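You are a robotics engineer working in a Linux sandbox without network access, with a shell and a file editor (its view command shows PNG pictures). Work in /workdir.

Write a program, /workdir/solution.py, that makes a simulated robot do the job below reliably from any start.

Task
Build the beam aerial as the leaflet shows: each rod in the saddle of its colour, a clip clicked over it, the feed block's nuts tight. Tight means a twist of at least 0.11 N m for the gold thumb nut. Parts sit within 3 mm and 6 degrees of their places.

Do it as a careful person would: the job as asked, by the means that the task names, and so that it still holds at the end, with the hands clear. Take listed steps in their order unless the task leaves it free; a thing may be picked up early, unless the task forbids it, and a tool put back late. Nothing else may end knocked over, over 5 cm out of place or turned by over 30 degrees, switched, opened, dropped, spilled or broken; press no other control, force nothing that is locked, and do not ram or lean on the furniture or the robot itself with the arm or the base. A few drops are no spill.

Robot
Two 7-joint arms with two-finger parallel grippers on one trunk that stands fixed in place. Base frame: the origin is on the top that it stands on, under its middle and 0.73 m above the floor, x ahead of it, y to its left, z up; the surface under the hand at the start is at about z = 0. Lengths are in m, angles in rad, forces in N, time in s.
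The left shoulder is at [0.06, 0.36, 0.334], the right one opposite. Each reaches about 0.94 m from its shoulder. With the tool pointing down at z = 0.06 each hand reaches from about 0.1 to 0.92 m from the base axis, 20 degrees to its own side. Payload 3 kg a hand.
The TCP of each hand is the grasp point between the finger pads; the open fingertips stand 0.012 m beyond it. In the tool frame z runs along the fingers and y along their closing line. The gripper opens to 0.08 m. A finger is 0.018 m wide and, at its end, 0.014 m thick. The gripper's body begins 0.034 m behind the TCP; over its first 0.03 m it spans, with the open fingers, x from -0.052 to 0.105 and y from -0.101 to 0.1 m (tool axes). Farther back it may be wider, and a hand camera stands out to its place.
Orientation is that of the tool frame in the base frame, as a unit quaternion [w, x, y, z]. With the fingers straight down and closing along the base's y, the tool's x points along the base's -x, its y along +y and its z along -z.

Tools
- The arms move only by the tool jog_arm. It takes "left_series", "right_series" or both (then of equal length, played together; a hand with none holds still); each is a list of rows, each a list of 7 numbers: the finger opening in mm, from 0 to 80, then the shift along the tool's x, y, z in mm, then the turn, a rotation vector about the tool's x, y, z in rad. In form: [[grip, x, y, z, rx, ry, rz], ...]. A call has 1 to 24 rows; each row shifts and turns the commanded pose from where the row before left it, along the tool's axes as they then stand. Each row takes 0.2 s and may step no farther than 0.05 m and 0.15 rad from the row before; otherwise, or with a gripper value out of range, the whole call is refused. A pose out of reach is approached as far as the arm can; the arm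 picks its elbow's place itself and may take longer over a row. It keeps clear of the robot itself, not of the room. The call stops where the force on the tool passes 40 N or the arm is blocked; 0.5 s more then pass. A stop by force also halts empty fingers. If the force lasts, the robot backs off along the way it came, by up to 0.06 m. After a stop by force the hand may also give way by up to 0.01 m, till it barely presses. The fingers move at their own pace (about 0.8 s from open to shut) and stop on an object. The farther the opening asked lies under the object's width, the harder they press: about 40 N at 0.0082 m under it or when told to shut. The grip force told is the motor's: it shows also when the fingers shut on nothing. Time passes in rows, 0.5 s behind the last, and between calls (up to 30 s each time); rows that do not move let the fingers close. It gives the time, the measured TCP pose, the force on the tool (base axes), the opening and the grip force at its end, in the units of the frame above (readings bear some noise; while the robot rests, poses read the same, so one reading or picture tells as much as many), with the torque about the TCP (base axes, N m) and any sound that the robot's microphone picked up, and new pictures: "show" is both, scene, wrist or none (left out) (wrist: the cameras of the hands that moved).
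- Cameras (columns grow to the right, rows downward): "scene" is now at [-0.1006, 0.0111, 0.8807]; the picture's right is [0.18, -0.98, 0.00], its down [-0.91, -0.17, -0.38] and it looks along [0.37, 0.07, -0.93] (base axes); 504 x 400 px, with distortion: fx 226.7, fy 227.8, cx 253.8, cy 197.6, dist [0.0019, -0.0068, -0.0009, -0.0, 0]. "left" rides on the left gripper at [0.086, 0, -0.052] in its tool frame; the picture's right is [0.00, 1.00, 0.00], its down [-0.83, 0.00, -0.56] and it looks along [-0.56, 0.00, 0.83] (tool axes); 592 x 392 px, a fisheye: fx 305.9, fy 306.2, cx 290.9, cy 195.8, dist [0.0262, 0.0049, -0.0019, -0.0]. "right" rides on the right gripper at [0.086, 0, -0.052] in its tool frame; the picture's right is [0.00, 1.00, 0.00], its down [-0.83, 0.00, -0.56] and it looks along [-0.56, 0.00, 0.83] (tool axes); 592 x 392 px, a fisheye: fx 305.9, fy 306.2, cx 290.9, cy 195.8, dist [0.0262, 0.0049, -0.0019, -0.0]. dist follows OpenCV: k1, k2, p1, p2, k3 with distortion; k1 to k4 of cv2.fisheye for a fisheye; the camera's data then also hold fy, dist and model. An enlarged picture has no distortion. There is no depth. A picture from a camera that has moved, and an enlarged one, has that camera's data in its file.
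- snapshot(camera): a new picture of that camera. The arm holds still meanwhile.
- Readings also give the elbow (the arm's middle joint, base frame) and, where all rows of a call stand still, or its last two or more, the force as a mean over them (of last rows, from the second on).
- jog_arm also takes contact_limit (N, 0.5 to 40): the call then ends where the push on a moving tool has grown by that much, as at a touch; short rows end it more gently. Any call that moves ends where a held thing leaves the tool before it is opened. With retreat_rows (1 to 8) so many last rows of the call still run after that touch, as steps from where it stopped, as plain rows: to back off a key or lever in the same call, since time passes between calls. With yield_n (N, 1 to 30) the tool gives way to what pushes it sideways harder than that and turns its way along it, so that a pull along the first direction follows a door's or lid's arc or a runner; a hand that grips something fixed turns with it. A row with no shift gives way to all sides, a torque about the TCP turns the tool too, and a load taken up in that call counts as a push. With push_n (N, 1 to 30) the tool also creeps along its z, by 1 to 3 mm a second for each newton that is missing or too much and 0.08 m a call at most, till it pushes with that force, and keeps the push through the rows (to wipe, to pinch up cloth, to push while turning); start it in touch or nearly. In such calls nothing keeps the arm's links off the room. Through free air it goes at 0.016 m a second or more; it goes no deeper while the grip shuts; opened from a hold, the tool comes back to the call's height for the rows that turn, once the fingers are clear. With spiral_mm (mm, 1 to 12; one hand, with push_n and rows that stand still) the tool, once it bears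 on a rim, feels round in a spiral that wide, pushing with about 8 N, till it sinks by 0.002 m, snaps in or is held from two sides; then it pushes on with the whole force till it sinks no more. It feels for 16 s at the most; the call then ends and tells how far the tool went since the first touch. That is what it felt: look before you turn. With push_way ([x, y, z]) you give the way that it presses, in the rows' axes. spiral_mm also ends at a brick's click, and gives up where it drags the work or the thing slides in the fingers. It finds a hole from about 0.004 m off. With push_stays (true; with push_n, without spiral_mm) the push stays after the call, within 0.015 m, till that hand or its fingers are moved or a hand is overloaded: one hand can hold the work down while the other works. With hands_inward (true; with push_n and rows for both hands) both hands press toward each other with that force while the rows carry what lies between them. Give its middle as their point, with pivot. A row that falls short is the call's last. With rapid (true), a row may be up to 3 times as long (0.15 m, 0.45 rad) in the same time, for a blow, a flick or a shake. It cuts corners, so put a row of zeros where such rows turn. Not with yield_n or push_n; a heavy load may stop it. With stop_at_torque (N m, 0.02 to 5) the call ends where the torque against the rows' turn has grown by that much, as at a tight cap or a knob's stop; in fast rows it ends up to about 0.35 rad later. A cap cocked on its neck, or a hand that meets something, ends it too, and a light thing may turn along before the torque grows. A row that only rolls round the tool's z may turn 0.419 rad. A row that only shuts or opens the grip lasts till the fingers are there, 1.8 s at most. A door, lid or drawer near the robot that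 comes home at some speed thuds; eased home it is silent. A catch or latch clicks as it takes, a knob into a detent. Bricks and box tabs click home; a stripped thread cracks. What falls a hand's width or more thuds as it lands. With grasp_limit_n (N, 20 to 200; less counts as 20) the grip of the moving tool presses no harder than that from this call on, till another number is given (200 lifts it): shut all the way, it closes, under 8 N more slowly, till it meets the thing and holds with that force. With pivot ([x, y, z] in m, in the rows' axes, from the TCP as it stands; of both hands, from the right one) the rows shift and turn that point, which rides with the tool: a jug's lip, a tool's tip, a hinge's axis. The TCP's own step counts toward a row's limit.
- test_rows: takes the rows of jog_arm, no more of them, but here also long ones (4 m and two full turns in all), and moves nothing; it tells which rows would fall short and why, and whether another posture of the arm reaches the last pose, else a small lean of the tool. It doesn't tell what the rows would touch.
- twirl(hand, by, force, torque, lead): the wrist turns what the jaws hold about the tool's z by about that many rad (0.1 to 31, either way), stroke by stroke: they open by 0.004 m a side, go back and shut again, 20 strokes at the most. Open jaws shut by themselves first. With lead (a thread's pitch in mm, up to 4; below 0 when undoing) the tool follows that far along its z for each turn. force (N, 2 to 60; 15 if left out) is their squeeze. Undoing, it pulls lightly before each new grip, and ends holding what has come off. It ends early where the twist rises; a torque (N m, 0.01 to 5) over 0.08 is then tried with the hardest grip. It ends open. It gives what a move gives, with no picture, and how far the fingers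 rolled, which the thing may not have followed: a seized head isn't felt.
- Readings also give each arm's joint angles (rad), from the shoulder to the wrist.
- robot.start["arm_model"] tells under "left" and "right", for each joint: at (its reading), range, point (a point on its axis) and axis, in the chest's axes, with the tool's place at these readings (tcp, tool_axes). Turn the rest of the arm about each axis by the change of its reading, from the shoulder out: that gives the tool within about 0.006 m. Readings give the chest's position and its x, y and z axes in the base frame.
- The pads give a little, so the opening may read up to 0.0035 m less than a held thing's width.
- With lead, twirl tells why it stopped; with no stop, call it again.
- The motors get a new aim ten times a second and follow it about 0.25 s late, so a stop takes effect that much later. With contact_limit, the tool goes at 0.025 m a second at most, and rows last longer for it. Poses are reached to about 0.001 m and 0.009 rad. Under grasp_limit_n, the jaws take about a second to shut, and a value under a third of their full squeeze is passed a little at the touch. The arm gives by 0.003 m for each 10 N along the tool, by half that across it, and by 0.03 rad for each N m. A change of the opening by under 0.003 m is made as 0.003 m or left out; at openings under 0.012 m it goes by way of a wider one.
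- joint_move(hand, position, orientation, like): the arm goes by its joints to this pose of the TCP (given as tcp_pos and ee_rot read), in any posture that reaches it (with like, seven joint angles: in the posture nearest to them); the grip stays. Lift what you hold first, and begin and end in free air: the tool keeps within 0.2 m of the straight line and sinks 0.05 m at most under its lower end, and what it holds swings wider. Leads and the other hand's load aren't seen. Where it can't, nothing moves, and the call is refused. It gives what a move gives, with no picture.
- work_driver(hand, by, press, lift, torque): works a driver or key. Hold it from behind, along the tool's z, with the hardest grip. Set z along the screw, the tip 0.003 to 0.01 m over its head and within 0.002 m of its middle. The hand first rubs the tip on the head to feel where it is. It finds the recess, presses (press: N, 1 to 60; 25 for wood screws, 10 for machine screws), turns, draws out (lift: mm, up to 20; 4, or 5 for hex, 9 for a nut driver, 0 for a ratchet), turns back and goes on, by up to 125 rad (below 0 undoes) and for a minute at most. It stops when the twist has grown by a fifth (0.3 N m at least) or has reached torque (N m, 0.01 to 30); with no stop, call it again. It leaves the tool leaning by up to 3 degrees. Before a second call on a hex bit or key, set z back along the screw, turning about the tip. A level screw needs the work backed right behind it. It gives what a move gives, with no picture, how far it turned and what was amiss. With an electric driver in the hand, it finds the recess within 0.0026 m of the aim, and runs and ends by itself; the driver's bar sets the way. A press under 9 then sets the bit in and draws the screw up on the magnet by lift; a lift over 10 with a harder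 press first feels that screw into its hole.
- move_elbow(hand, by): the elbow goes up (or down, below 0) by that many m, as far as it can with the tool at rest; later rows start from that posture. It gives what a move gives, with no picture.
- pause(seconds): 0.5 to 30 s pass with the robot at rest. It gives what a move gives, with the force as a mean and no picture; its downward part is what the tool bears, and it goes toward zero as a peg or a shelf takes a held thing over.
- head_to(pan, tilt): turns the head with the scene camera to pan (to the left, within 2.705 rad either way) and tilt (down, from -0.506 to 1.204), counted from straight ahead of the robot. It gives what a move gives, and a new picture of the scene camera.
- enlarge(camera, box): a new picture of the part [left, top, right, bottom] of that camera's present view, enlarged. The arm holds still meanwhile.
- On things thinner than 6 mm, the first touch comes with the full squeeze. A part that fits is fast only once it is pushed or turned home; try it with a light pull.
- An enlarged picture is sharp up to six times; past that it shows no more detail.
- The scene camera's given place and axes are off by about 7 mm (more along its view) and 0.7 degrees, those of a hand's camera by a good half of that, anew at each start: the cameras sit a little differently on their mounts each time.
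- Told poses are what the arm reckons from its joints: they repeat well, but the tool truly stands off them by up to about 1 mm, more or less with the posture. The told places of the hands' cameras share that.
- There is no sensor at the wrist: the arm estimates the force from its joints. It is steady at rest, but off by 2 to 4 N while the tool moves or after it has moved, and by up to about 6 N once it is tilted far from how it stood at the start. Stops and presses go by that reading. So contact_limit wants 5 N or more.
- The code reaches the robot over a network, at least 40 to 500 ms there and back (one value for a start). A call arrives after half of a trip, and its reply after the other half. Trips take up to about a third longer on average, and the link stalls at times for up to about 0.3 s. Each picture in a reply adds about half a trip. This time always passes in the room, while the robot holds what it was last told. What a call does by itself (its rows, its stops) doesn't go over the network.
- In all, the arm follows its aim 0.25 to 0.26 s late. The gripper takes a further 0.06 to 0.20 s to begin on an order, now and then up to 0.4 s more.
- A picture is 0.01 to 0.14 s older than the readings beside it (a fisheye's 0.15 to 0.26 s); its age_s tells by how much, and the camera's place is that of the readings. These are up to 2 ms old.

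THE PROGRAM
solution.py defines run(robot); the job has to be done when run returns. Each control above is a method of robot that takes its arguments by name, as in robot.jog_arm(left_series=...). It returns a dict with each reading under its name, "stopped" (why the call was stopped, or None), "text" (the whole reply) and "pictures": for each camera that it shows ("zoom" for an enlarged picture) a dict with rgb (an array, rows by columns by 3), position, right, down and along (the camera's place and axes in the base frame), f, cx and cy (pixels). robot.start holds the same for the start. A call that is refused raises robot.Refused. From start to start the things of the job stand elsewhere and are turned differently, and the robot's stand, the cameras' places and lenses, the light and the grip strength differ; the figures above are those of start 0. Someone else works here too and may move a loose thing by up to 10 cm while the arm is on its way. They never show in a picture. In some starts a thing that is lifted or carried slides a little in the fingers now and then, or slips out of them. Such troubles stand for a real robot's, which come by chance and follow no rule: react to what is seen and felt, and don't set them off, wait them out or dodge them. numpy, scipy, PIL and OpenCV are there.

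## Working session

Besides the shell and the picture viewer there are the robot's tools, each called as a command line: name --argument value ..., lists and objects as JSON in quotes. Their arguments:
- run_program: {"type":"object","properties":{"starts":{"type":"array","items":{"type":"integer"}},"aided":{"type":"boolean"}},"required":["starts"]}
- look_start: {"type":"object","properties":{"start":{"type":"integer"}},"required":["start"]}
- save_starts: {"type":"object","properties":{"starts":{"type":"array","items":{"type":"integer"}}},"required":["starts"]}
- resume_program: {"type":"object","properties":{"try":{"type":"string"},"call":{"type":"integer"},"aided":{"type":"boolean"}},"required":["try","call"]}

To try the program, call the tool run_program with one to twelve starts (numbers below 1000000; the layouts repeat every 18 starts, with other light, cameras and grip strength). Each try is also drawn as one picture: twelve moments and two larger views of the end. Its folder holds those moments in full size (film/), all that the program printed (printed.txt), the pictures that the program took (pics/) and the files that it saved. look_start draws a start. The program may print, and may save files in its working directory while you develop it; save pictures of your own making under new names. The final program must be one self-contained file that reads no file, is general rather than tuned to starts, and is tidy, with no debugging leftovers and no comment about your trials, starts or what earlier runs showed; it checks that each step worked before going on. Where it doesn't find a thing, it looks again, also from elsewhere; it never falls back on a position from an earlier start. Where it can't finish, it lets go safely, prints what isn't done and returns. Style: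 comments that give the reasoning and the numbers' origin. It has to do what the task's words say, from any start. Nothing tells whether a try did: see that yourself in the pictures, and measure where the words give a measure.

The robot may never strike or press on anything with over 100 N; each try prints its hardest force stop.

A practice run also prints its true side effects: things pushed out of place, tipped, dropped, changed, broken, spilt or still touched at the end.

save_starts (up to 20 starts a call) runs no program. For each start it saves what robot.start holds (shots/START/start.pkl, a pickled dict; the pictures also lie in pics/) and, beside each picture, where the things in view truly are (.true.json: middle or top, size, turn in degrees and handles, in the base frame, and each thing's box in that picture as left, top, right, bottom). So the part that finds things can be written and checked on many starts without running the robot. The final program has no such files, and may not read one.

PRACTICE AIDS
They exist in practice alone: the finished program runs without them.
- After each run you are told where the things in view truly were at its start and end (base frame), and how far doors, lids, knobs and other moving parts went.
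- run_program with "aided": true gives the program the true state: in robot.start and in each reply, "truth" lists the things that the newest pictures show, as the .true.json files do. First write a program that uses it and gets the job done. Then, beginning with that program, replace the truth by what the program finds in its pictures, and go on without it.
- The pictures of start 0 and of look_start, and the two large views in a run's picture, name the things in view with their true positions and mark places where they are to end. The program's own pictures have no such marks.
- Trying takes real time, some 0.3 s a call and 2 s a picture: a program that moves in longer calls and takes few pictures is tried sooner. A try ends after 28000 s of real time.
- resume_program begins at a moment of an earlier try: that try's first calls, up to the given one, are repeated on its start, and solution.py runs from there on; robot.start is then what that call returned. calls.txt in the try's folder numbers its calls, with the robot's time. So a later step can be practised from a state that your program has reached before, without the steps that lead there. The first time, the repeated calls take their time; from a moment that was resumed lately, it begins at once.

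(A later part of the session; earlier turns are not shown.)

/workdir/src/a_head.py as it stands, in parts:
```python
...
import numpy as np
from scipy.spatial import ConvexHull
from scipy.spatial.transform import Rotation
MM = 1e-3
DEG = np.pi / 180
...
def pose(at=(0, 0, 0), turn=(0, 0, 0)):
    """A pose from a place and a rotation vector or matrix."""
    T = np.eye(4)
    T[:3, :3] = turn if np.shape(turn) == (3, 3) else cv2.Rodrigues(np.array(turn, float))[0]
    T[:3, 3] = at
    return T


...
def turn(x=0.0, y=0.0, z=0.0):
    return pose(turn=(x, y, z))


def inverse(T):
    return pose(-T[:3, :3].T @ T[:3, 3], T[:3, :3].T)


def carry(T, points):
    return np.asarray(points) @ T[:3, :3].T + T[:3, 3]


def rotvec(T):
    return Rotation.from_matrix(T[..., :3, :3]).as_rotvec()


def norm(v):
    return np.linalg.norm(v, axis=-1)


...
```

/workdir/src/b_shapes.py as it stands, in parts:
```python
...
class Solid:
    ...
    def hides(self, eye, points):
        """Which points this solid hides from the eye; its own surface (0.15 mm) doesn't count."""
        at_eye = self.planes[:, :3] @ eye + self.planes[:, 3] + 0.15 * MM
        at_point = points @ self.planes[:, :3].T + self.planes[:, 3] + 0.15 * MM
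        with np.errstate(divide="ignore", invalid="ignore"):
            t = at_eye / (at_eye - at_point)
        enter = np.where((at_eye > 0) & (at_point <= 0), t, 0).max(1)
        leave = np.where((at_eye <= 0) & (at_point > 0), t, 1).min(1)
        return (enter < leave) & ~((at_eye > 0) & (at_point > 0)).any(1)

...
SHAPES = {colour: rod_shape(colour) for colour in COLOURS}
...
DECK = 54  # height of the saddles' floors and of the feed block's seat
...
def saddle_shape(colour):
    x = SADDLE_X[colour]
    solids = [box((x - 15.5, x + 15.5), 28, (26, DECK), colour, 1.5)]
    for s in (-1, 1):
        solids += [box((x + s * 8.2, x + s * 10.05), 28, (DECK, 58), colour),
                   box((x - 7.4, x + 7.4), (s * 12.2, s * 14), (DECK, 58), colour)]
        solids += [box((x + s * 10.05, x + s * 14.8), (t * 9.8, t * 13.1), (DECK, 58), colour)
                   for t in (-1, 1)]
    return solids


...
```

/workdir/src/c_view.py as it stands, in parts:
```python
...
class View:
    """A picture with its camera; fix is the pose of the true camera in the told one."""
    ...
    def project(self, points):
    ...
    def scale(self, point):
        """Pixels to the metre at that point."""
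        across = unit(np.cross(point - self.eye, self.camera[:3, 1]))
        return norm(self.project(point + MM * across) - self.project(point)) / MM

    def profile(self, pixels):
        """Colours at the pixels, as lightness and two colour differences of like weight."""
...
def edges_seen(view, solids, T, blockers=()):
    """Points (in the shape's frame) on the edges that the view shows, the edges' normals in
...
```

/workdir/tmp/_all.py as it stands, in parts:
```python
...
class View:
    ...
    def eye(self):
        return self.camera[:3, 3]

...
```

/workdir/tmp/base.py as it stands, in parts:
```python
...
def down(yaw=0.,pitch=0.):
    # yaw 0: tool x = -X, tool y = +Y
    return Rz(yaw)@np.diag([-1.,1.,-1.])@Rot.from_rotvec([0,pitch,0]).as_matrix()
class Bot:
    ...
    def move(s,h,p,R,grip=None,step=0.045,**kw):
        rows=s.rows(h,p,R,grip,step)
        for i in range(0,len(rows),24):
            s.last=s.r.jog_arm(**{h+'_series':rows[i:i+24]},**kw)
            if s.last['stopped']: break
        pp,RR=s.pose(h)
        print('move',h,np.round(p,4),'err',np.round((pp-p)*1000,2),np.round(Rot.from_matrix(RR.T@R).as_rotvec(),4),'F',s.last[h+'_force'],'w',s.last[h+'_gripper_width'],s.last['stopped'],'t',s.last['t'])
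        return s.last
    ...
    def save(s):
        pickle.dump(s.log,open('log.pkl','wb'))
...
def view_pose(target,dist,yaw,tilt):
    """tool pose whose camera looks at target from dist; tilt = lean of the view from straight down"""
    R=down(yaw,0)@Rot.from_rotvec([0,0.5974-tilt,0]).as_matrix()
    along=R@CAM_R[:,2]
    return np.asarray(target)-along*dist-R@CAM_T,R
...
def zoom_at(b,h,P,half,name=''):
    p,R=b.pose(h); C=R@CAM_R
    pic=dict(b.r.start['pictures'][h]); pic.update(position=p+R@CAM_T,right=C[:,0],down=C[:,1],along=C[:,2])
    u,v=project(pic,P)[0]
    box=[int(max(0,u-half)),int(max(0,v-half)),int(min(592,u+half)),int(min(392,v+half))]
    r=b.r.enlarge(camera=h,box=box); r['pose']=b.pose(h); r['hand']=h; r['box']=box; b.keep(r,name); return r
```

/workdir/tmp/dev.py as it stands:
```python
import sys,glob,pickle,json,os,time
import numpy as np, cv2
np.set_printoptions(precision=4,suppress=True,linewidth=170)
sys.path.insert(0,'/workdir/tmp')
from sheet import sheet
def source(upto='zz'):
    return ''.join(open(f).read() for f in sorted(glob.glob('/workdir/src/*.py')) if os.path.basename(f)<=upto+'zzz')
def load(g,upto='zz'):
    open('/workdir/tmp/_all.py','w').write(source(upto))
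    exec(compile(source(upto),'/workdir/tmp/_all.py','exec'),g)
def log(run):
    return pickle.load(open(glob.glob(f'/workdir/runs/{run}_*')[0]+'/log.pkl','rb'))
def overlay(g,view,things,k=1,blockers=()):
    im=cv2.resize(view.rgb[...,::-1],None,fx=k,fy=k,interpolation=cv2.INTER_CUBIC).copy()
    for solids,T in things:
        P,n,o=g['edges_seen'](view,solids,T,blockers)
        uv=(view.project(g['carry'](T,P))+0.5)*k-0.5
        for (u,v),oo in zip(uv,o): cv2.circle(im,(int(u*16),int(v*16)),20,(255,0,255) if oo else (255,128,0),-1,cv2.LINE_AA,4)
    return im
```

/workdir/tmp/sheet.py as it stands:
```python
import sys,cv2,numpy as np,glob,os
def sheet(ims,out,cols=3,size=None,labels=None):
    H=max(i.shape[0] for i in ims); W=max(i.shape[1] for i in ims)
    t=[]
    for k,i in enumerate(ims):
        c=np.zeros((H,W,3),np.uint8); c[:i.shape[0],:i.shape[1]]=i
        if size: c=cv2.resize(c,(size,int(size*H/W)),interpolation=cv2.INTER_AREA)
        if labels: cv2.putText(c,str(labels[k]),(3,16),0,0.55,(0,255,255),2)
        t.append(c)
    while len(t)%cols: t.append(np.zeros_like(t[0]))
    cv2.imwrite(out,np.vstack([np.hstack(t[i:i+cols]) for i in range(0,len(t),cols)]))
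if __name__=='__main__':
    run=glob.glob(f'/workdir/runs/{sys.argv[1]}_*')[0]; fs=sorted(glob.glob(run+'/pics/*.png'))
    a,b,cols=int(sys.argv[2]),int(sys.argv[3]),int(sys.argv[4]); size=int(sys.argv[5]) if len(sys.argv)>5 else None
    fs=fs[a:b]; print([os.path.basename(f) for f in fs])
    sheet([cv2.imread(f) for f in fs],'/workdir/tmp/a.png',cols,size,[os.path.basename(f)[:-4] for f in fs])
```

View /workdir/tmp/a.png

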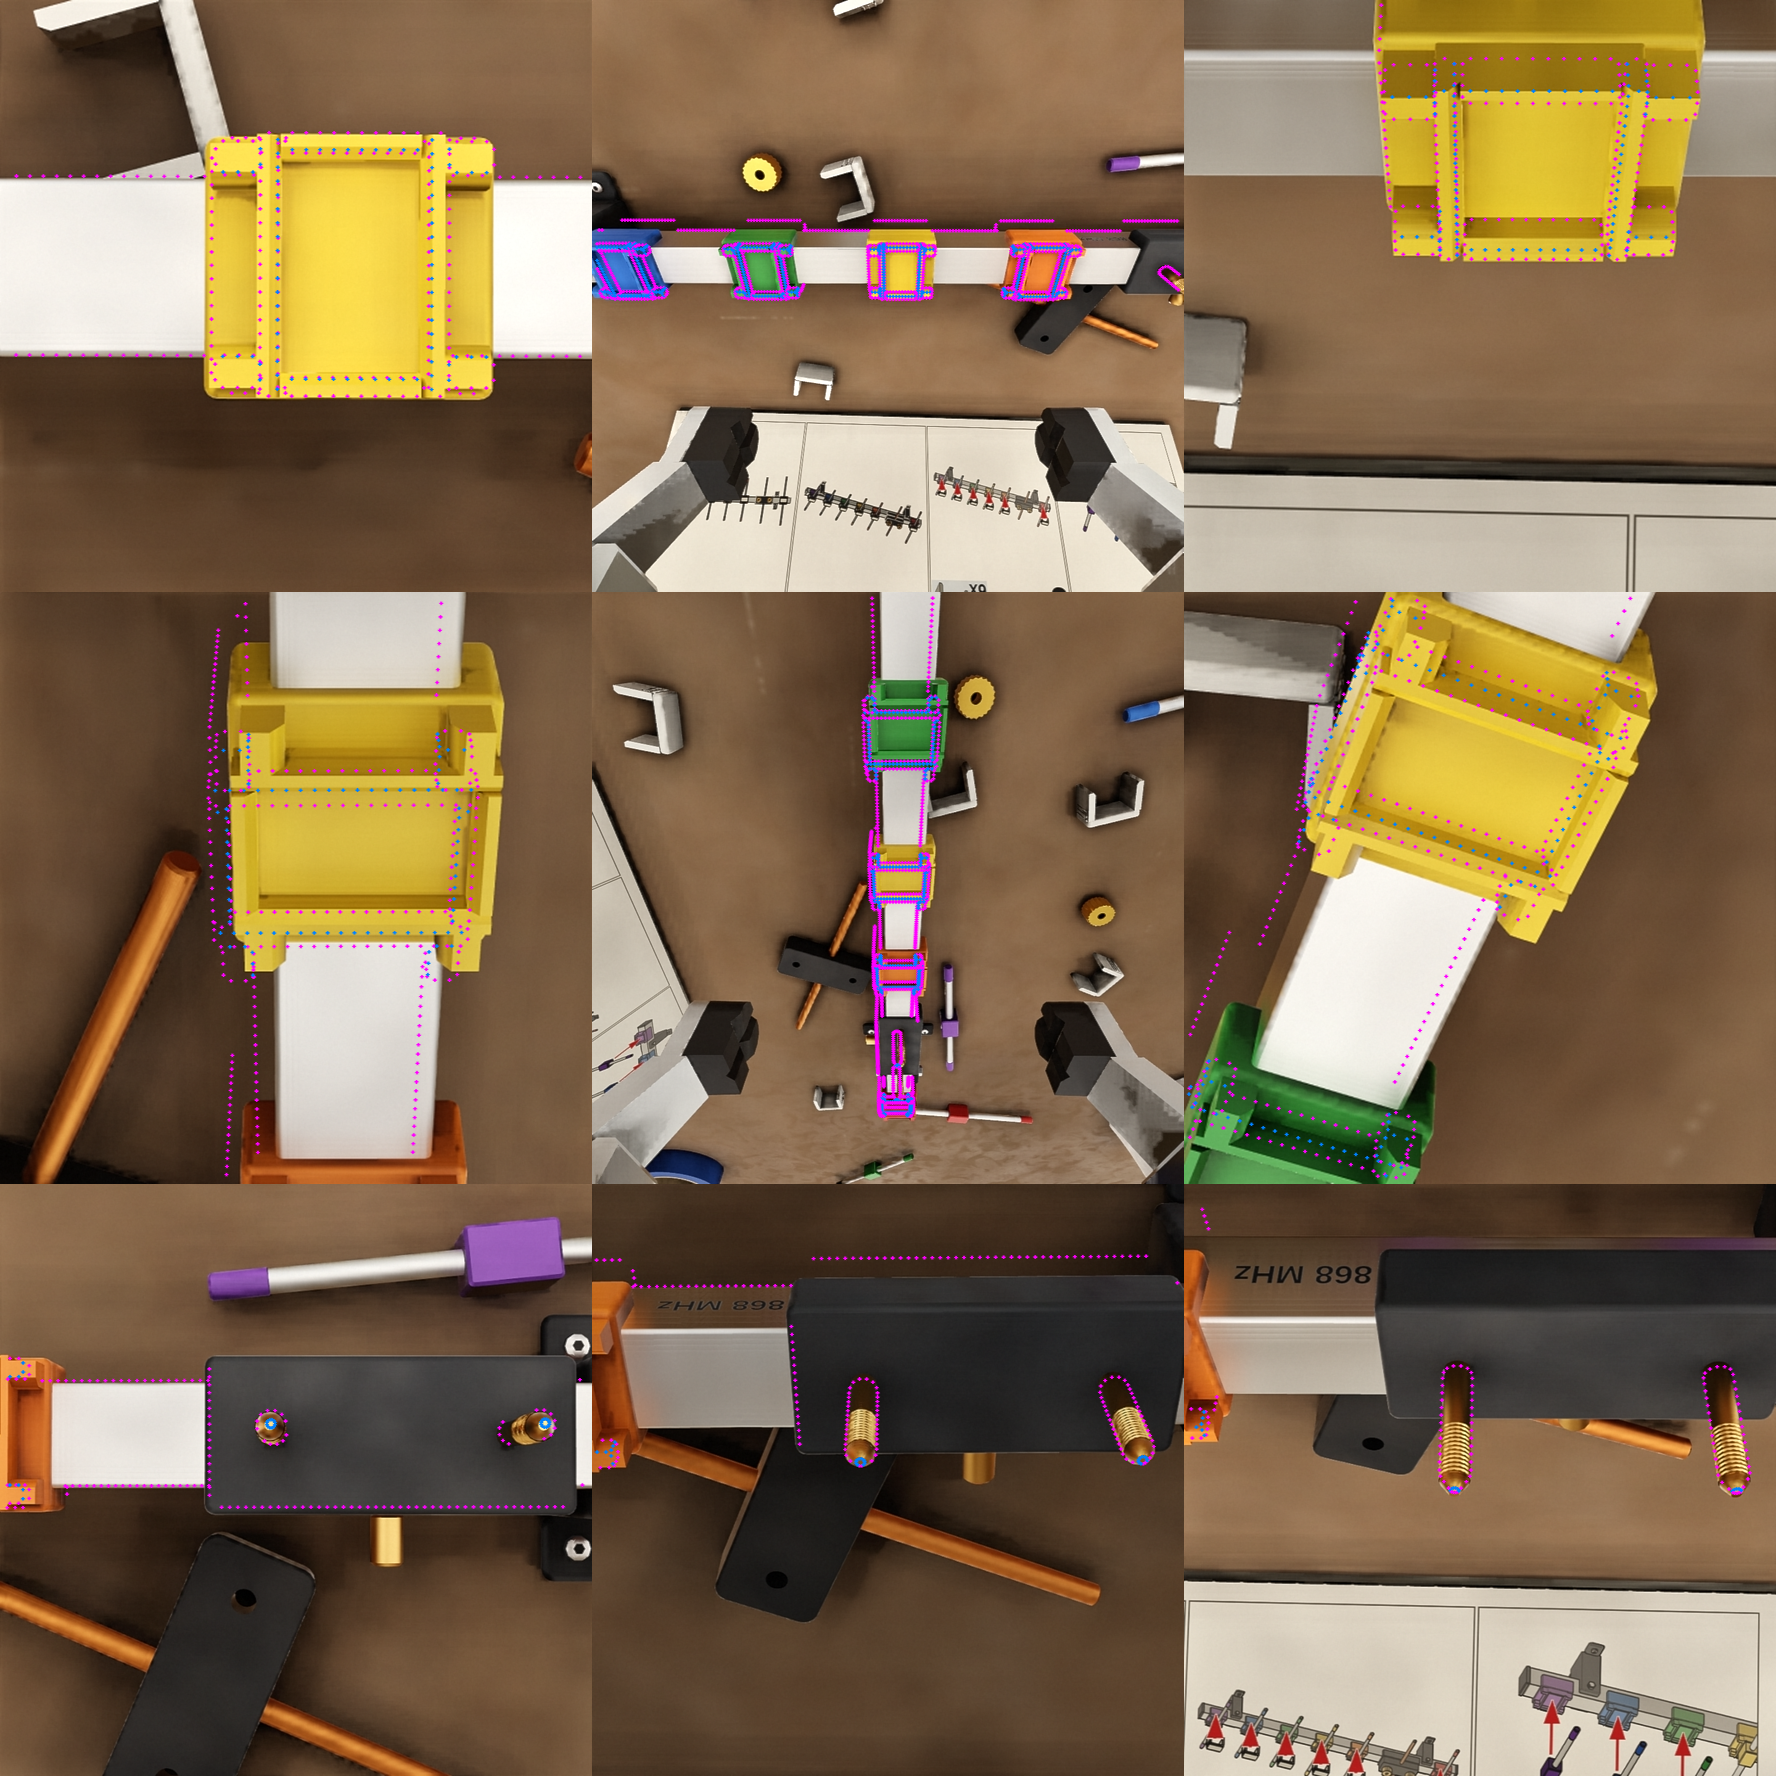

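```bash
cd /workdir/src; python3 - <<'E'
s=open('b_shapes.py').read()
s=s.replace('''        """Which points this solid hides from the eye; its own surface (0.15 mm) doesn't count."""
        at_eye = self.planes[:, :3] @ eye + self.planes[:, 3] + 0.15 * MM
        at_point = points @ self.planes[:, :3].T + self.planes[:, 3] + 0.15 * MM
''','''        """Which points this solid hides from the eye. Its skin, where its own edges lie,
        doesn't count."""
        offsets = self.planes[:, 3] + 0.1 * MM + 0.45 * self.radius
        at_eye, at_point = self.planes[:, :3] @ eye + offsets, points @ self.planes[:, :3].T + offsets
''')
s=s.replace("(26, DECK)","(36, DECK)")
open('b_shapes.py','w').write(s)
E
cat > d_fit.py <<'E'

def nudged(T, axes, step):
    """T after a shift and a turn about its own origin, both along the given axes."""
    return pose(T[:3, 3] + axes @ step[:3], turn(*(axes @ step[3:]))[:3, :3] @ T[:3, :3])


class Edges:
    """Where a picture has edges near those of a shape. Offsets are in pixels along the normals."""

    def __init__(self, view, solids, T, axes, spread, blockers, most=600):
        self.view = view
        found = edges_seen(view, solids, T, blockers)
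        chosen = np.random.default_rng(0).permutation(len(found[0]))[:most]
        self.points, self.normals, self.outline = (a[chosen] for a in found)
        self.weights = np.where(self.outline, 1.0, 0.6)
        if len(self.points) < 12:
            return
        self.pixels = view.project(carry(T, self.points))
        self.slopes = np.column_stack([self.offsets(nudged(T, axes, 1e-3 * step)) * 1e3
                                       for step in np.diag(spread)])
        self.fine = max(0.9, 0.15 * MM * view.scale(carry(T, self.points.mean(0))))
        self.reach = int(min(110, np.abs(self.slopes).sum(1).max() + 4 * self.fine))
        steps = np.arange(-self.reach - 2, self.reach + 3)
        line = self.pixels[:, None] + steps[:, None] * self.normals[:, None]
        aside = 1.3 * self.normals[:, None, ::-1] * [1, -1]
        left, middle, right = (view.profile(line + k * aside) for k in (-1, 0, 1))
        colours = (left + middle + right) / 3
        # An edge that crosses the line at a slant changes the colour sideways too: take that off.
        change = norm(colours[:, 2:] - colours[:, :-2]) - 0.6 * norm(right - left)[:, 1:-1]
        before, here, after = change[:, :-2], change[:, 1:-1], change[:, 2:]
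        peak = (here >= before) & (here > after) & (here > 0)
        # Grain changes the log colour by about 0.02, a true edge by 0.1 or more.
        self.strength = np.where(peak, here ** 2 / (here ** 2 + 0.07 ** 2), 0).astype(np.float32)
        self.sharp = np.where(peak, here, 0)
        self.places = steps[2:-2] + np.where(
            peak, 0.5 * (after - before) / np.maximum(2 * here - before - after, 1e-6), 0)

    def offsets(self, T):
        return ((self.view.project(carry(T, self.points)) - self.pixels) * self.normals).sum(1)

    def search(self):
        """The step, in units of the spread, that puts most edges on edges: a cloud of guesses
        is narrowed round the best, while the edges are blurred less and less."""
        rng = np.random.default_rng(0)
        free = norm(self.slopes.T) > 0
        typical = np.sqrt((self.slopes ** 2).sum(1).mean())
        guesses = rng.uniform(-1, 1, (4000, 6)) * free
        rows = np.arange(len(self.points))
        for size in (0.1, 0.06, 0.035, 0.02, 0.01):
            width = max(self.fine, size * typical)
            spill = np.exp(-0.5 * (np.arange(-int(3 * width), int(3 * width) + 1) / width) ** 2)
            table = np.minimum(cv2.filter2D(self.strength, -1, spill[None],
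                                            borderType=cv2.BORDER_CONSTANT), 1)
            columns = np.clip(np.rint(guesses @ self.slopes.T) + self.reach, 0, 2 * self.reach)
            scores = table[rows, columns.astype(int)] @ self.weights / self.weights.sum()
            best = guesses[np.argsort(0.01 * (guesses ** 2).sum(1) - scores)[:60]]
            guesses = np.vstack([best, np.repeat(best, 25, 0)
                                 + rng.normal(0, 1.5 * size, (1500, 6)) * free]).clip(-1.1, 1.1)
        return best[0]

    def match(self, offsets, width):
        """For each point the picture's edge that is strongest and nearest, and its worth."""
        near = np.exp(-0.5 * ((self.places - offsets[:, None]) / width) ** 2)
        rows, columns = np.arange(len(near)), (np.sqrt(self.sharp) * near).argmax(1)
        return self.places[rows, columns], self.strength[rows, columns] * near[rows, columns]


def fit(view, solids, T, spread, axes=np.eye(3), blockers=()):
    """Moves a shape from T onto its edges in the picture, by up to spread (three shifts and
    three turns along the axes). Gives the pose and the share of its outline that was found."""
    spread = np.array(spread, float)
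    edges = Edges(view, solids, T, axes, spread, blockers)
    if len(edges.points) < 12:
        return T, 0.0
    start, step = T, edges.search()
    # The search was linear in the step, so take the edges anew where it ended.
    edges = Edges(view, solids, nudged(start, axes, step * spread), axes, spread, blockers)
    if len(edges.points) < 12:
        return T, 0.0
    for width in edges.fine * np.array([3, 2.5, 2, 2, 1.5, 1.5, 1.5]):
        offsets = edges.offsets(nudged(start, axes, step * spread))
        places, worth = edges.match(offsets, width)
        # Points on one edge err together, so all of them count as about 20 measurements.
        weighted = edges.slopes.T * worth * edges.weights * 20 / len(worth) / edges.fine ** 2
        step = step + np.linalg.solve(weighted @ edges.slopes + 4 * np.eye(6),
                                      weighted @ (places - offsets) - 4 * step)
    T = nudged(start, axes, step * spread)
    worth = edges.match(edges.offsets(T), 2 * edges.fine)[1]
    return T, float(worth[edges.outline].mean()) if edges.outline.any() else 0.0


def calibrate(views, poses, blockers):
    """The true camera's pose in the told one, and the boom's pose, from one hand's views of
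    the boom and the boom's pose as fitted in each of them alone."""
    tiny = np.full(6, 1e-4)
    seen = [Edges(v, SHAPES["boom"], T, np.eye(3), tiny, b)
            for v, T, b in zip(views, poses, blockers)]
    matches = [e.match(np.zeros(len(e.points)), 2 * e.fine) for e in seen]
    # How far off things may be: the camera on its mount (about 4 mm and 0.4 degrees in all),
    # the boom (it stands level on the table), and the arm in each view.
    sigma = np.concatenate([[3 * MM] * 3, [0.35 * DEG] * 3,
                            [10 * MM, 10 * MM, 0.4 * MM, 0.02 * DEG, 0.02 * DEG, 3 * DEG],
                            np.tile([0.25 * MM] * 3 + [0.03 * DEG] * 3, len(views))])
    first = pose(poses[0][:3, 3] * [1, 1, 0], (0, 0, rotvec(poses[0])[2]))

    def unpack(x):
        x = (x * sigma).reshape(-1, 6)
        return pose(x[0, :3], x[0, 3:]), nudged(first, np.eye(3), x[1]), x[2:]

    def misfit(x):
        fix, boom, slack = unpack(x)
        out = [x]
        for e, (places, worth), off in zip(seen, matches, slack):
            T = e.view.camera @ inverse(e.view.told @ fix @ pose(off[:3], off[3:])) @ boom
            out.append((e.offsets(T) - places) / e.fine * np.sqrt(worth * 60 / len(worth)))
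        return np.concatenate(out)

    return unpack(least_squares(misfit, np.zeros(len(sigma)), diff_step=None).x)[:2]

E
sed -i 's/^from scipy.spatial import ConvexHull/from scipy.optimize import least_squares\nfrom scipy.spatial import ConvexHull/' a_head.py
cd ..; cat > tmp/t1.py <<'E'
from dev import *; load(globals())
L=log('004'); V=[View(r['pictures']['zoom']) for n,r in L]
B=pose((0.3808,0.0094,0),(0,0,-np.pi/2))
t=time.time(); Ts=[]
for v in V[:12]:
    T,q=fit(v,SHAPES['boom'],B,[5*MM,5*MM,4*MM,.5*DEG,.5*DEG,1*DEG]); Ts.append(T); print(T[:3,3],rotvec(T)/DEG,q,time.time()-t)
fix,B=calibrate(V[:12],Ts,[()]*12); print(fix[:3,3]/MM,rotvec(fix)/DEG,B[:3,3],rotvec(B)/DEG,time.time()-t)
pickle.dump((fix,B),open('tmp/cal0.pkl','wb'))
V=[View(r['pictures']['zoom'],fix) for n,r in L]
for v in V[:12]:
    T,q=fit(v,SHAPES['boom'],B,[2*MM,2*MM,0,0,0,0]); print((T[:3,3]-B[:3,3])/MM,q)
ims=[overlay(globals(),V[i],[(SHAPES['boom'],B)]) for i in (0,2,3,4,8,7,9,10,11)]
sheet(ims,'tmp/a.png',3)
E
python3 tmp/t1.py
```

```text
[0.3811 0.0089 0.0016] [  0.0171   0.0019 -90.0902] 0.6360732897467871 0.07018518447875977
[0.3796 0.0093 0.0019] [  0.0026  -0.0103 -89.9676] 0.5788751676648076 0.13354182243347168
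[0.38   0.009  0.0019] [  0.0029  -0.0808 -90.0228] 0.6894145724201851 0.21462774276733398
[0.3794 0.0093 0.0012] [  0.0468  -0.0349 -89.9743] 0.5684578802127354 0.26499342918395996
[0.3785 0.0064 0.0011] [ -0.0058  -0.0117 -90.0248] 0.5760867908323523 0.31742286682128906
[0.3783 0.007  0.0015] [  0.0969   0.0625 -90.0416] 0.7125586509807139 0.38887453079223633
[0.3783 0.0072 0.0007] [  0.0694   0.0129 -89.8712] 0.5487752195371425 0.4671478271484375
[0.3827 0.008  0.0012] [  0.0189   0.0292 -89.7638] 0.5933592423470767 0.540215253829956
[0.3821 0.0097 0.003 ] [ -0.131   -0.1513 -90.0123] 0.7437734376981745 0.6125016212463379
[0.3813 0.0089 0.0018] [  0.1052   0.1299 -89.9693] 0.7316918268925496 0.6541142463684082
[0.3808 0.0092 0.0008] [  0.008   -0.014  -89.7856] 0.6915374168973754 0.7085003852844238
[ 0.3831  0.0092 -0.001 ] [ -0.1352   0.056  -90.133 ] 0.5018196177571609 0.7638752460479736
[-1.417   0.7306  0.9492] [ 0.1585 -0.2535  0.3574] [0.3807 0.0071 0.0008] [ -0.0185  -0.0167 -90.4156] 2.1518807411193848
[ 0.5971 -0.4285  0.    ] 0.6477035225899548
[-0.1247  0.1045  0.    ] 0.5797678087245046
[ 0.1469 -0.0381  0.    ] 0.6691849354226566
[-0.2403  0.0971  0.    ] 0.5733489780720344
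[-0.0517  0.4607  0.    ] 0.599835782931178
[-0.2897 -0.8862  0.    ] 0.7041511447161664
[-0.3763  0.2185  0.    ] 0.5514541956728062
[ 0.2594 -0.4462  0.    ] 0.5647092075038521
[-0.0695  1.0641  0.    ] 0.6775330132017133
[-0.1666 -0.4438  0.    ] 0.7113459956631176
[-0.9845 -0.0762  0.    ] 0.6735389454567041
[0.6675 0.0648 0.    ] 0.5017277281090006
```

View /workdir/tmp/a.png

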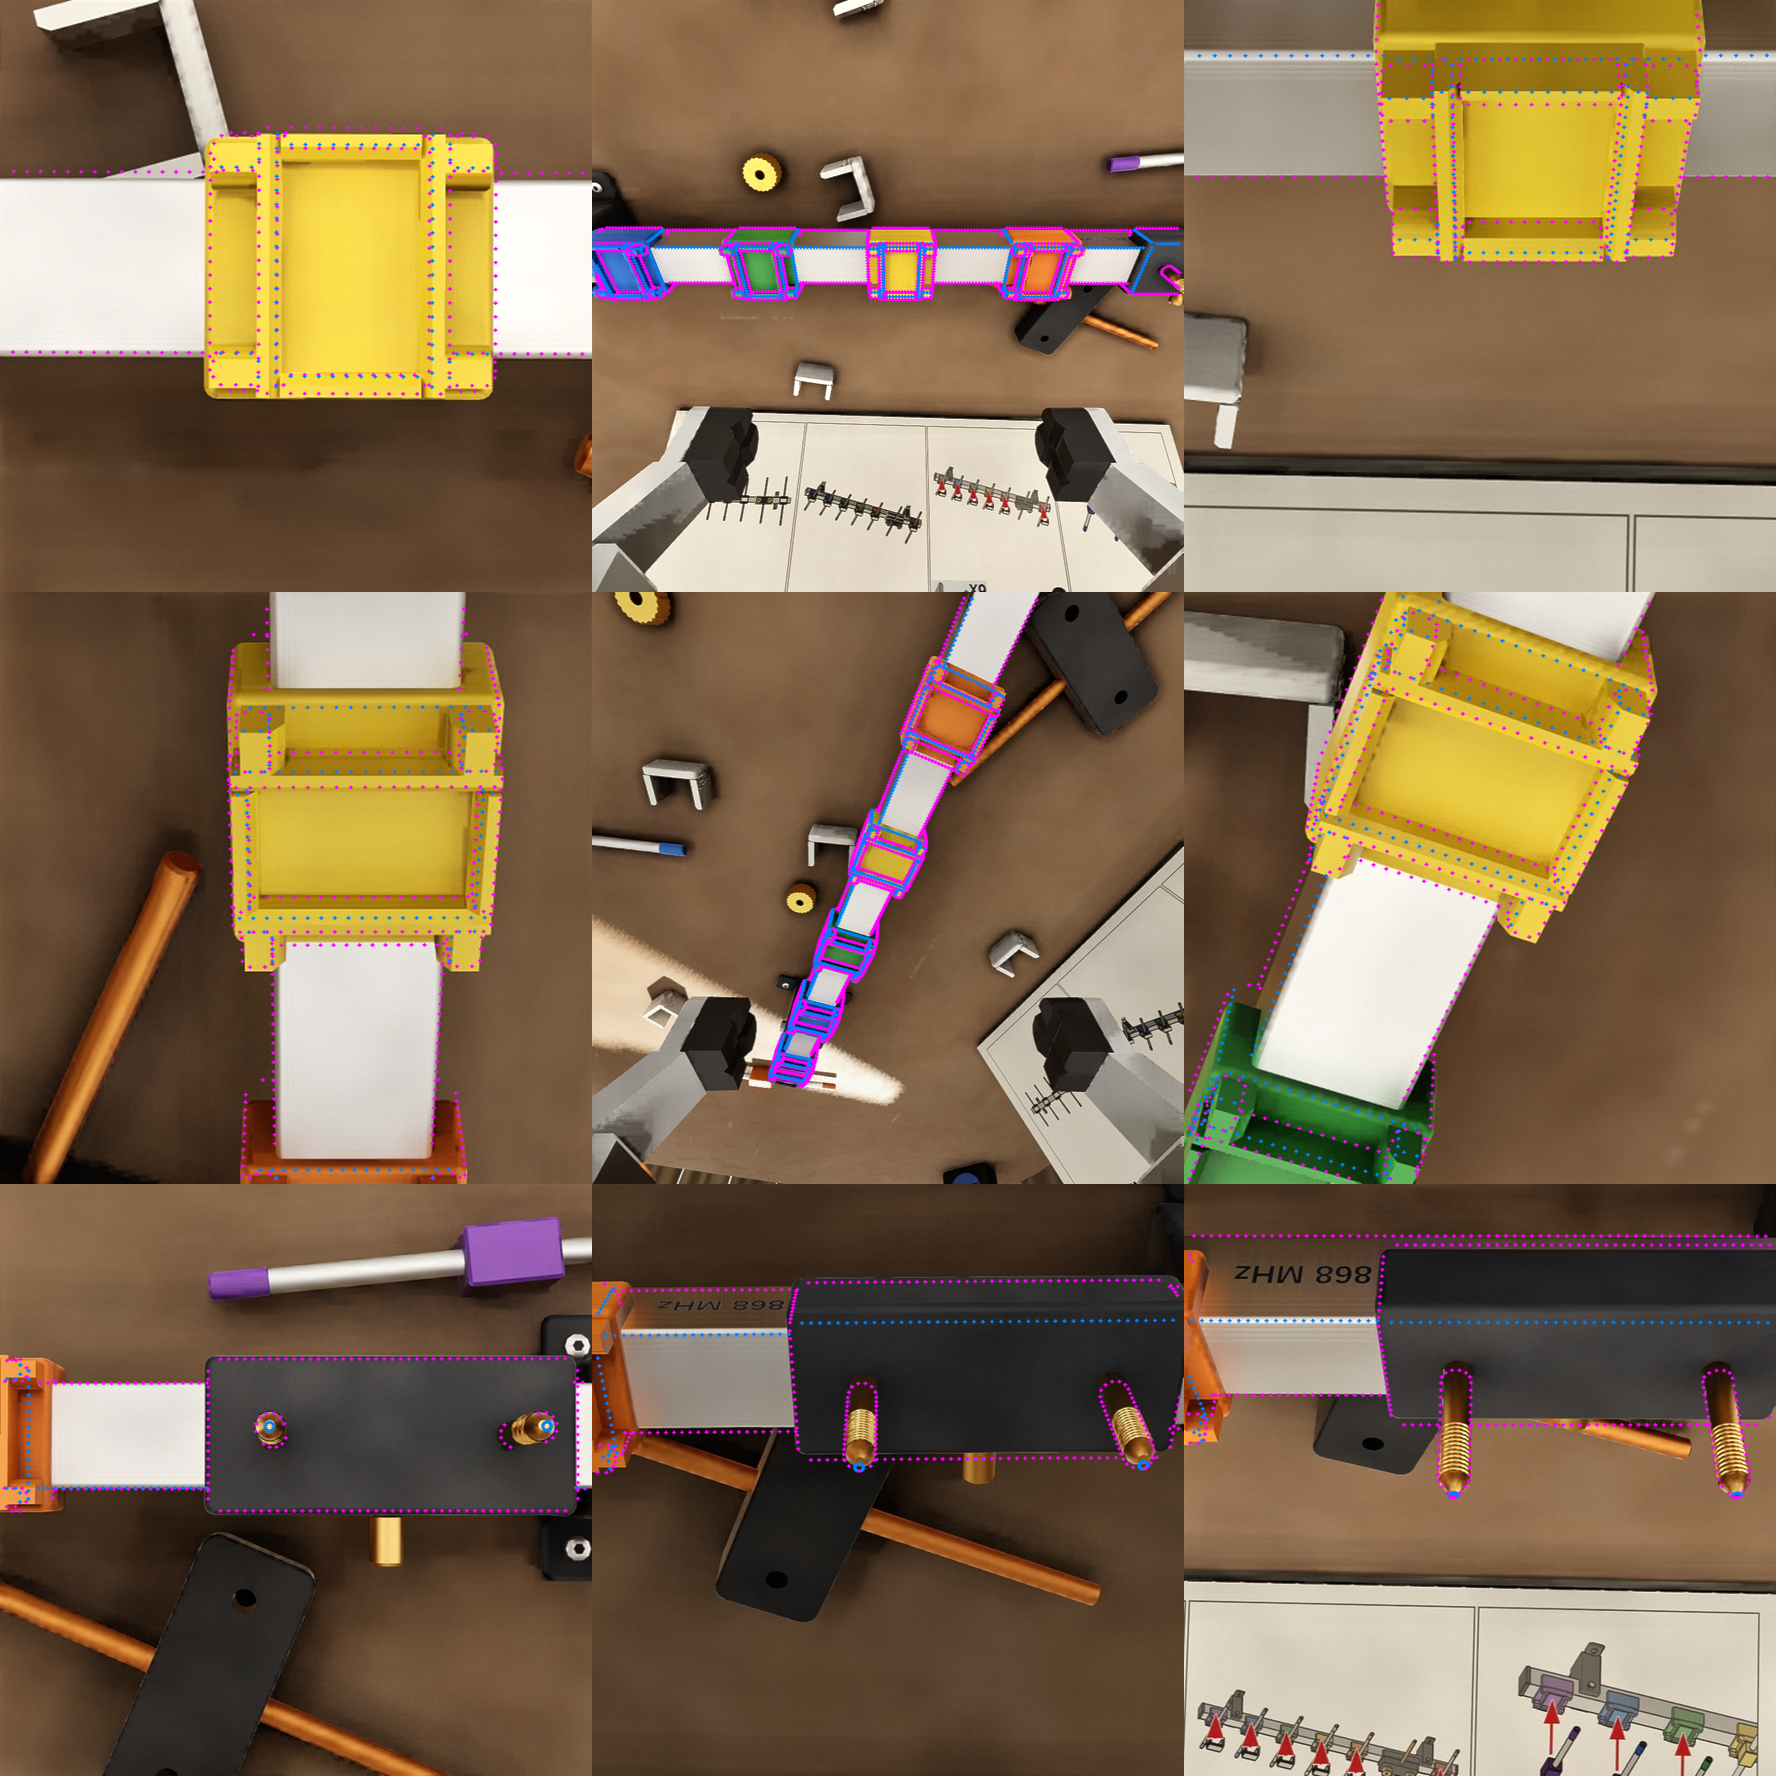

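```bash
cd /workdir; cat tmp/base.py > solution.py; cat >> solution.py <<'E'
def run(robot):
    b=Bot(robot)
    def look(h,P,dist,yaw,tilt,half,name):
        p,R=view_pose(np.array(P),dist,yaw,tilt); b.move(h,p,R)
        b.last=robot.jog_arm(**{h+'_series':[[80,0,0,0,0,0,0]]})
        for hf in np.atleast_1d(half): zoom_at(b,h,P,int(hf),name)
    h='right'
    b.move(h,[0.35,0.0,0.30],down())
    for y in (-0.17,-0.06,0.06,0.19):
        for yaw,tilt in ((0,0.1),(0,0.85),(1.2,0.6),(-1.2,0.6)):
            if y>0.1 and yaw<0: continue
            look(h,[0.381,y,0.055],0.17,yaw,tilt,125,'boom')
    look(h,[0.381,0.0,0.055],0.3,0,0.4,190,'boom')
    look(h,[0.436,0.117,0.007],0.2,0,0.0,130,'block')
    look(h,[0.436,0.117,0.007],0.2,1.57,0.5,130,'block')
    look(h,[0.30,0.0,0.007],0.3,0,0.5,[],'')
    for yaw,tilt in ((0,0.0),(0,0.8),(1.5,0.7),(-1.3,0.7)):
        look(h,[0.266,-0.014,0.008],0.16,yaw,tilt,50,'clip')
        zoom_at(b,h,[0.246,0.064,0.007],45,'nut')
    for yaw,tilt in ((0,0.0),(0,0.7),(1.5,0.7)):
        look(h,[0.201,-0.074,0.007],0.17,yaw,tilt,[50,150],'blue')
    b.move(h,[0.35,-0.3,0.3],down())
    h='left'
    b.move(h,[0.35,0.3,0.3],down())
    for y in (0.19,0.0):
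        for yaw,tilt in ((0,0.1),(0,0.85),(0.8,0.6),(-1.4,0.6)):
            look(h,[0.381,y,0.055],0.17,yaw,tilt,125,'boom')
    b.save()
E
```

```text
(no output)
```

run_program --starts '[0]' --aided true

```text
start 0: the program ran to its end; ended at 144 s after 111 calls; force stops 0; side effects: none; picture: runs/006_start0/film.png
truly, at the start (base frame, m): red aerial rod middle [0.312, 0.351, 0.007], turned 81.0 degrees; orange aerial rod middle [0.364, -0.305, 0.007], turned -81.0 degrees; yellow aerial rod middle [0.112, -0.225, 0.007], turned 120.0 degrees; green aerial rod middle [0.412, 0.516, 0.007], turned -46.0 degrees; blue aerial rod middle [0.201, -0.074, 0.007], turned 104.0 degrees; purple aerial rod middle [0.336, 0.187, 0.007], turned -174.0 degrees; black feed block middle [0.436, 0.117, 0.007], turned -23.0 degrees; white saddle clip middle [0.452, 0.314, 0.008], turned -174.0 degrees; white saddle clip middle [0.355, -0.019, 0.008], turned -165.0 degrees; white saddle clip middle [0.227, 0.127, 0.008], turned -116.0 degrees; white saddle clip middle [0.504, -0.056, 0.008], turned -102.0 degrees; white saddle clip middle [0.267, -0.224, 0.008], turned -121.0 degrees; white saddle clip middle [0.266, -0.014, 0.008], turned -164.0 degrees; gold thumb nut middle [0.347, -0.065, 0.007], turned 148.0 degrees; gold thumb nut middle [0.246, 0.064, 0.007], turned 4.0 degrees; aerial leaflet middle [0.648, 0.03, 0.133], turned -92.0 degrees
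truly, at the end (base frame, m): red aerial rod middle [0.312, 0.351, 0.007], turned 81.0 degrees; yellow aerial rod middle [0.112, -0.225, 0.007], turned 120.0 degrees; green aerial rod middle [0.412, 0.516, 0.007], turned -46.0 degrees; blue aerial rod middle [0.201, -0.074, 0.007], turned 104.0 degrees; purple aerial rod middle [0.336, 0.187, 0.007], turned -174.0 degrees; black feed block middle [0.436, 0.117, 0.007], turned -23.0 degrees; white saddle clip middle [0.452, 0.314, 0.008], turned -174.0 degrees; white saddle clip middle [0.355, -0.019, 0.008], turned -165.0 degrees; white saddle clip middle [0.227, 0.127, 0.008], turned -116.0 degrees; white saddle clip middle [0.504, -0.056, 0.008], turned -102.0 degrees; white saddle clip middle [0.267, -0.224, 0.008], turned -121.0 degrees; white saddle clip middle [0.266, -0.014, 0.008], turned -164.0 degrees; gold thumb nut middle [0.347, -0.065, 0.007], turned 148.0 degrees; gold thumb nut middle [0.246, 0.064, 0.007], turned 4.0 degrees; aerial leaflet middle [0.648, 0.03, 0.133], turned -92.0 degrees
0.0801 None t 65.6
move right [0.4779 0.117  0.1156] err [-0.15 -0.4  -0.73] [-0.0019 -0.0056 -0.0006] F [-0.4, 0.2, -0.9] w 0.0801 None t 68.9
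move right [0.436  0.1016 0.1224] err [0.11 0.25 0.4 ] [-0.0047  0.0026  0.0091] F [0.2, -1.0, 0.9] w 0.0801 None t 73.3
move right [0.2367 0.     0.2102] err [-0.41 -0.1  -0.26] [ 0.0042 -0.0006 -0.0038] F [0.0, -0.5, 0.7] w 0.0801 None t 78.0
move right [ 0.3079 -0.014   0.0766] err [0.35 0.   0.47] [-0.0012 -0.0012  0.0038] F [-1.9, -1.0, 1.4] w 0.0801 None t 80.5
move right [ 0.2459 -0.014   0.0858] err [-0.23  0.1   0.36] [ 0.0016  0.0077 -0.0042] F [0.4, -0.4, 0.3] w 0.0801 None t 84.2
move right [ 0.2651 -0.0262  0.0875] err [ 0.46  0.17 -0.36] [ 0.005  -0.0022  0.0011] F [1.4, -0.1, 1.1] w 0.0801 None t 88.8
move right [ 0.2627 -0.0022  0.0875] err [-0.14 -0.06 -0.06] [-0.0055  0.0024  0.0053] F [1.1, -0.2, 1.0] w 0.0801 None t 95.4
move right [ 0.2429 -0.074   0.0856] err [-0.35 -0.3   0.07] [ 0.0044  0.0007 -0.0007] F [-0.3, -1.5, -0.7] w 0.0801 None t 100.0
move right [ 0.1824 -0.074   0.0941] err [-0.36 -0.4  -0.5 ] [0.0022 0.0075 0.0039] F [0.8, 0.0, 2.0] w 0.0801 None t 103.7
move right [ 0.1997 -0.0926  0.0941] err [ 0.02 -0.3  -0.  ] [0.004  0.0049 0.004 ] F [2.2, 0.8, -0.3] w 0.0801 None t 108.3
move right [ 0.35 -0.3   0.3 ] err [-144.1  199.6 -198.5] [0.07   0.0809 1.4406] F [-2.2, -0.7, -0.4] w 0.0801 None t 110.9
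move left [0.35 0.3  0.3 ] err [-0.2 -0.3 -0.1] [0.004 0.002 0.002] F [0.5, 0.9, 0.3] w 0.0801 None t 112.8
move left [0.4148 0.19   0.1374] err [-0.3  -0.7  -0.22] [ 0.0005  0.0002 -0.0019] F [-0.8, 0.7, 1.3] w 0.0801 None t 114.7
move left [0.3495 0.19   0.1383] err [0.75 0.2  0.16] [-0.0062 -0.0059 -0.0012] F [0.6, -1.5, 0.4] w 0.0801 None t 118.0
move left [0.3741 0.1829 0.1435] err [-0.93  0.17  0.67] [-0.0042  0.0021  0.0056] F [0.0, 0.2, -0.6] w 0.0801 None t 121.4
move left [0.3793 0.1997 0.1435] err [ 0.38 -0.11 -0.13] [-0.0044 -0.0016 -0.0066] F [0.5, 0.5, -0.1] w 0.0801 None t 126.6
move left [0.4148 0.     0.1374] err [-0.7  -0.2   0.58] [-0.0005  0.0045  0.0019] F [0.2, 1.4, 2.4] w 0.0801 None t 130.9
move left [0.3495 0.     0.1383] err [ 0.55 -0.3   0.46] [ 0.0027 -0.0019  0.0057] F [-0.2, -1.0, -0.5] w 0.0801 None t 134.1
move left [ 0.3741 -0.0071  0.1435] err [ 0.07 -0.23 -0.43] [ 0.0029  0.0008 -0.0033] F [-0.5, -1.6, 0.2] w 0.0801 None t 137.4
move left [0.3793 0.0097 0.1435] err [-0.42  0.09 -0.23] [ 0.001   0.0017 -0.0023] F [1.4, -0.4, 0.1] w 0.0801 None t 142.7
```

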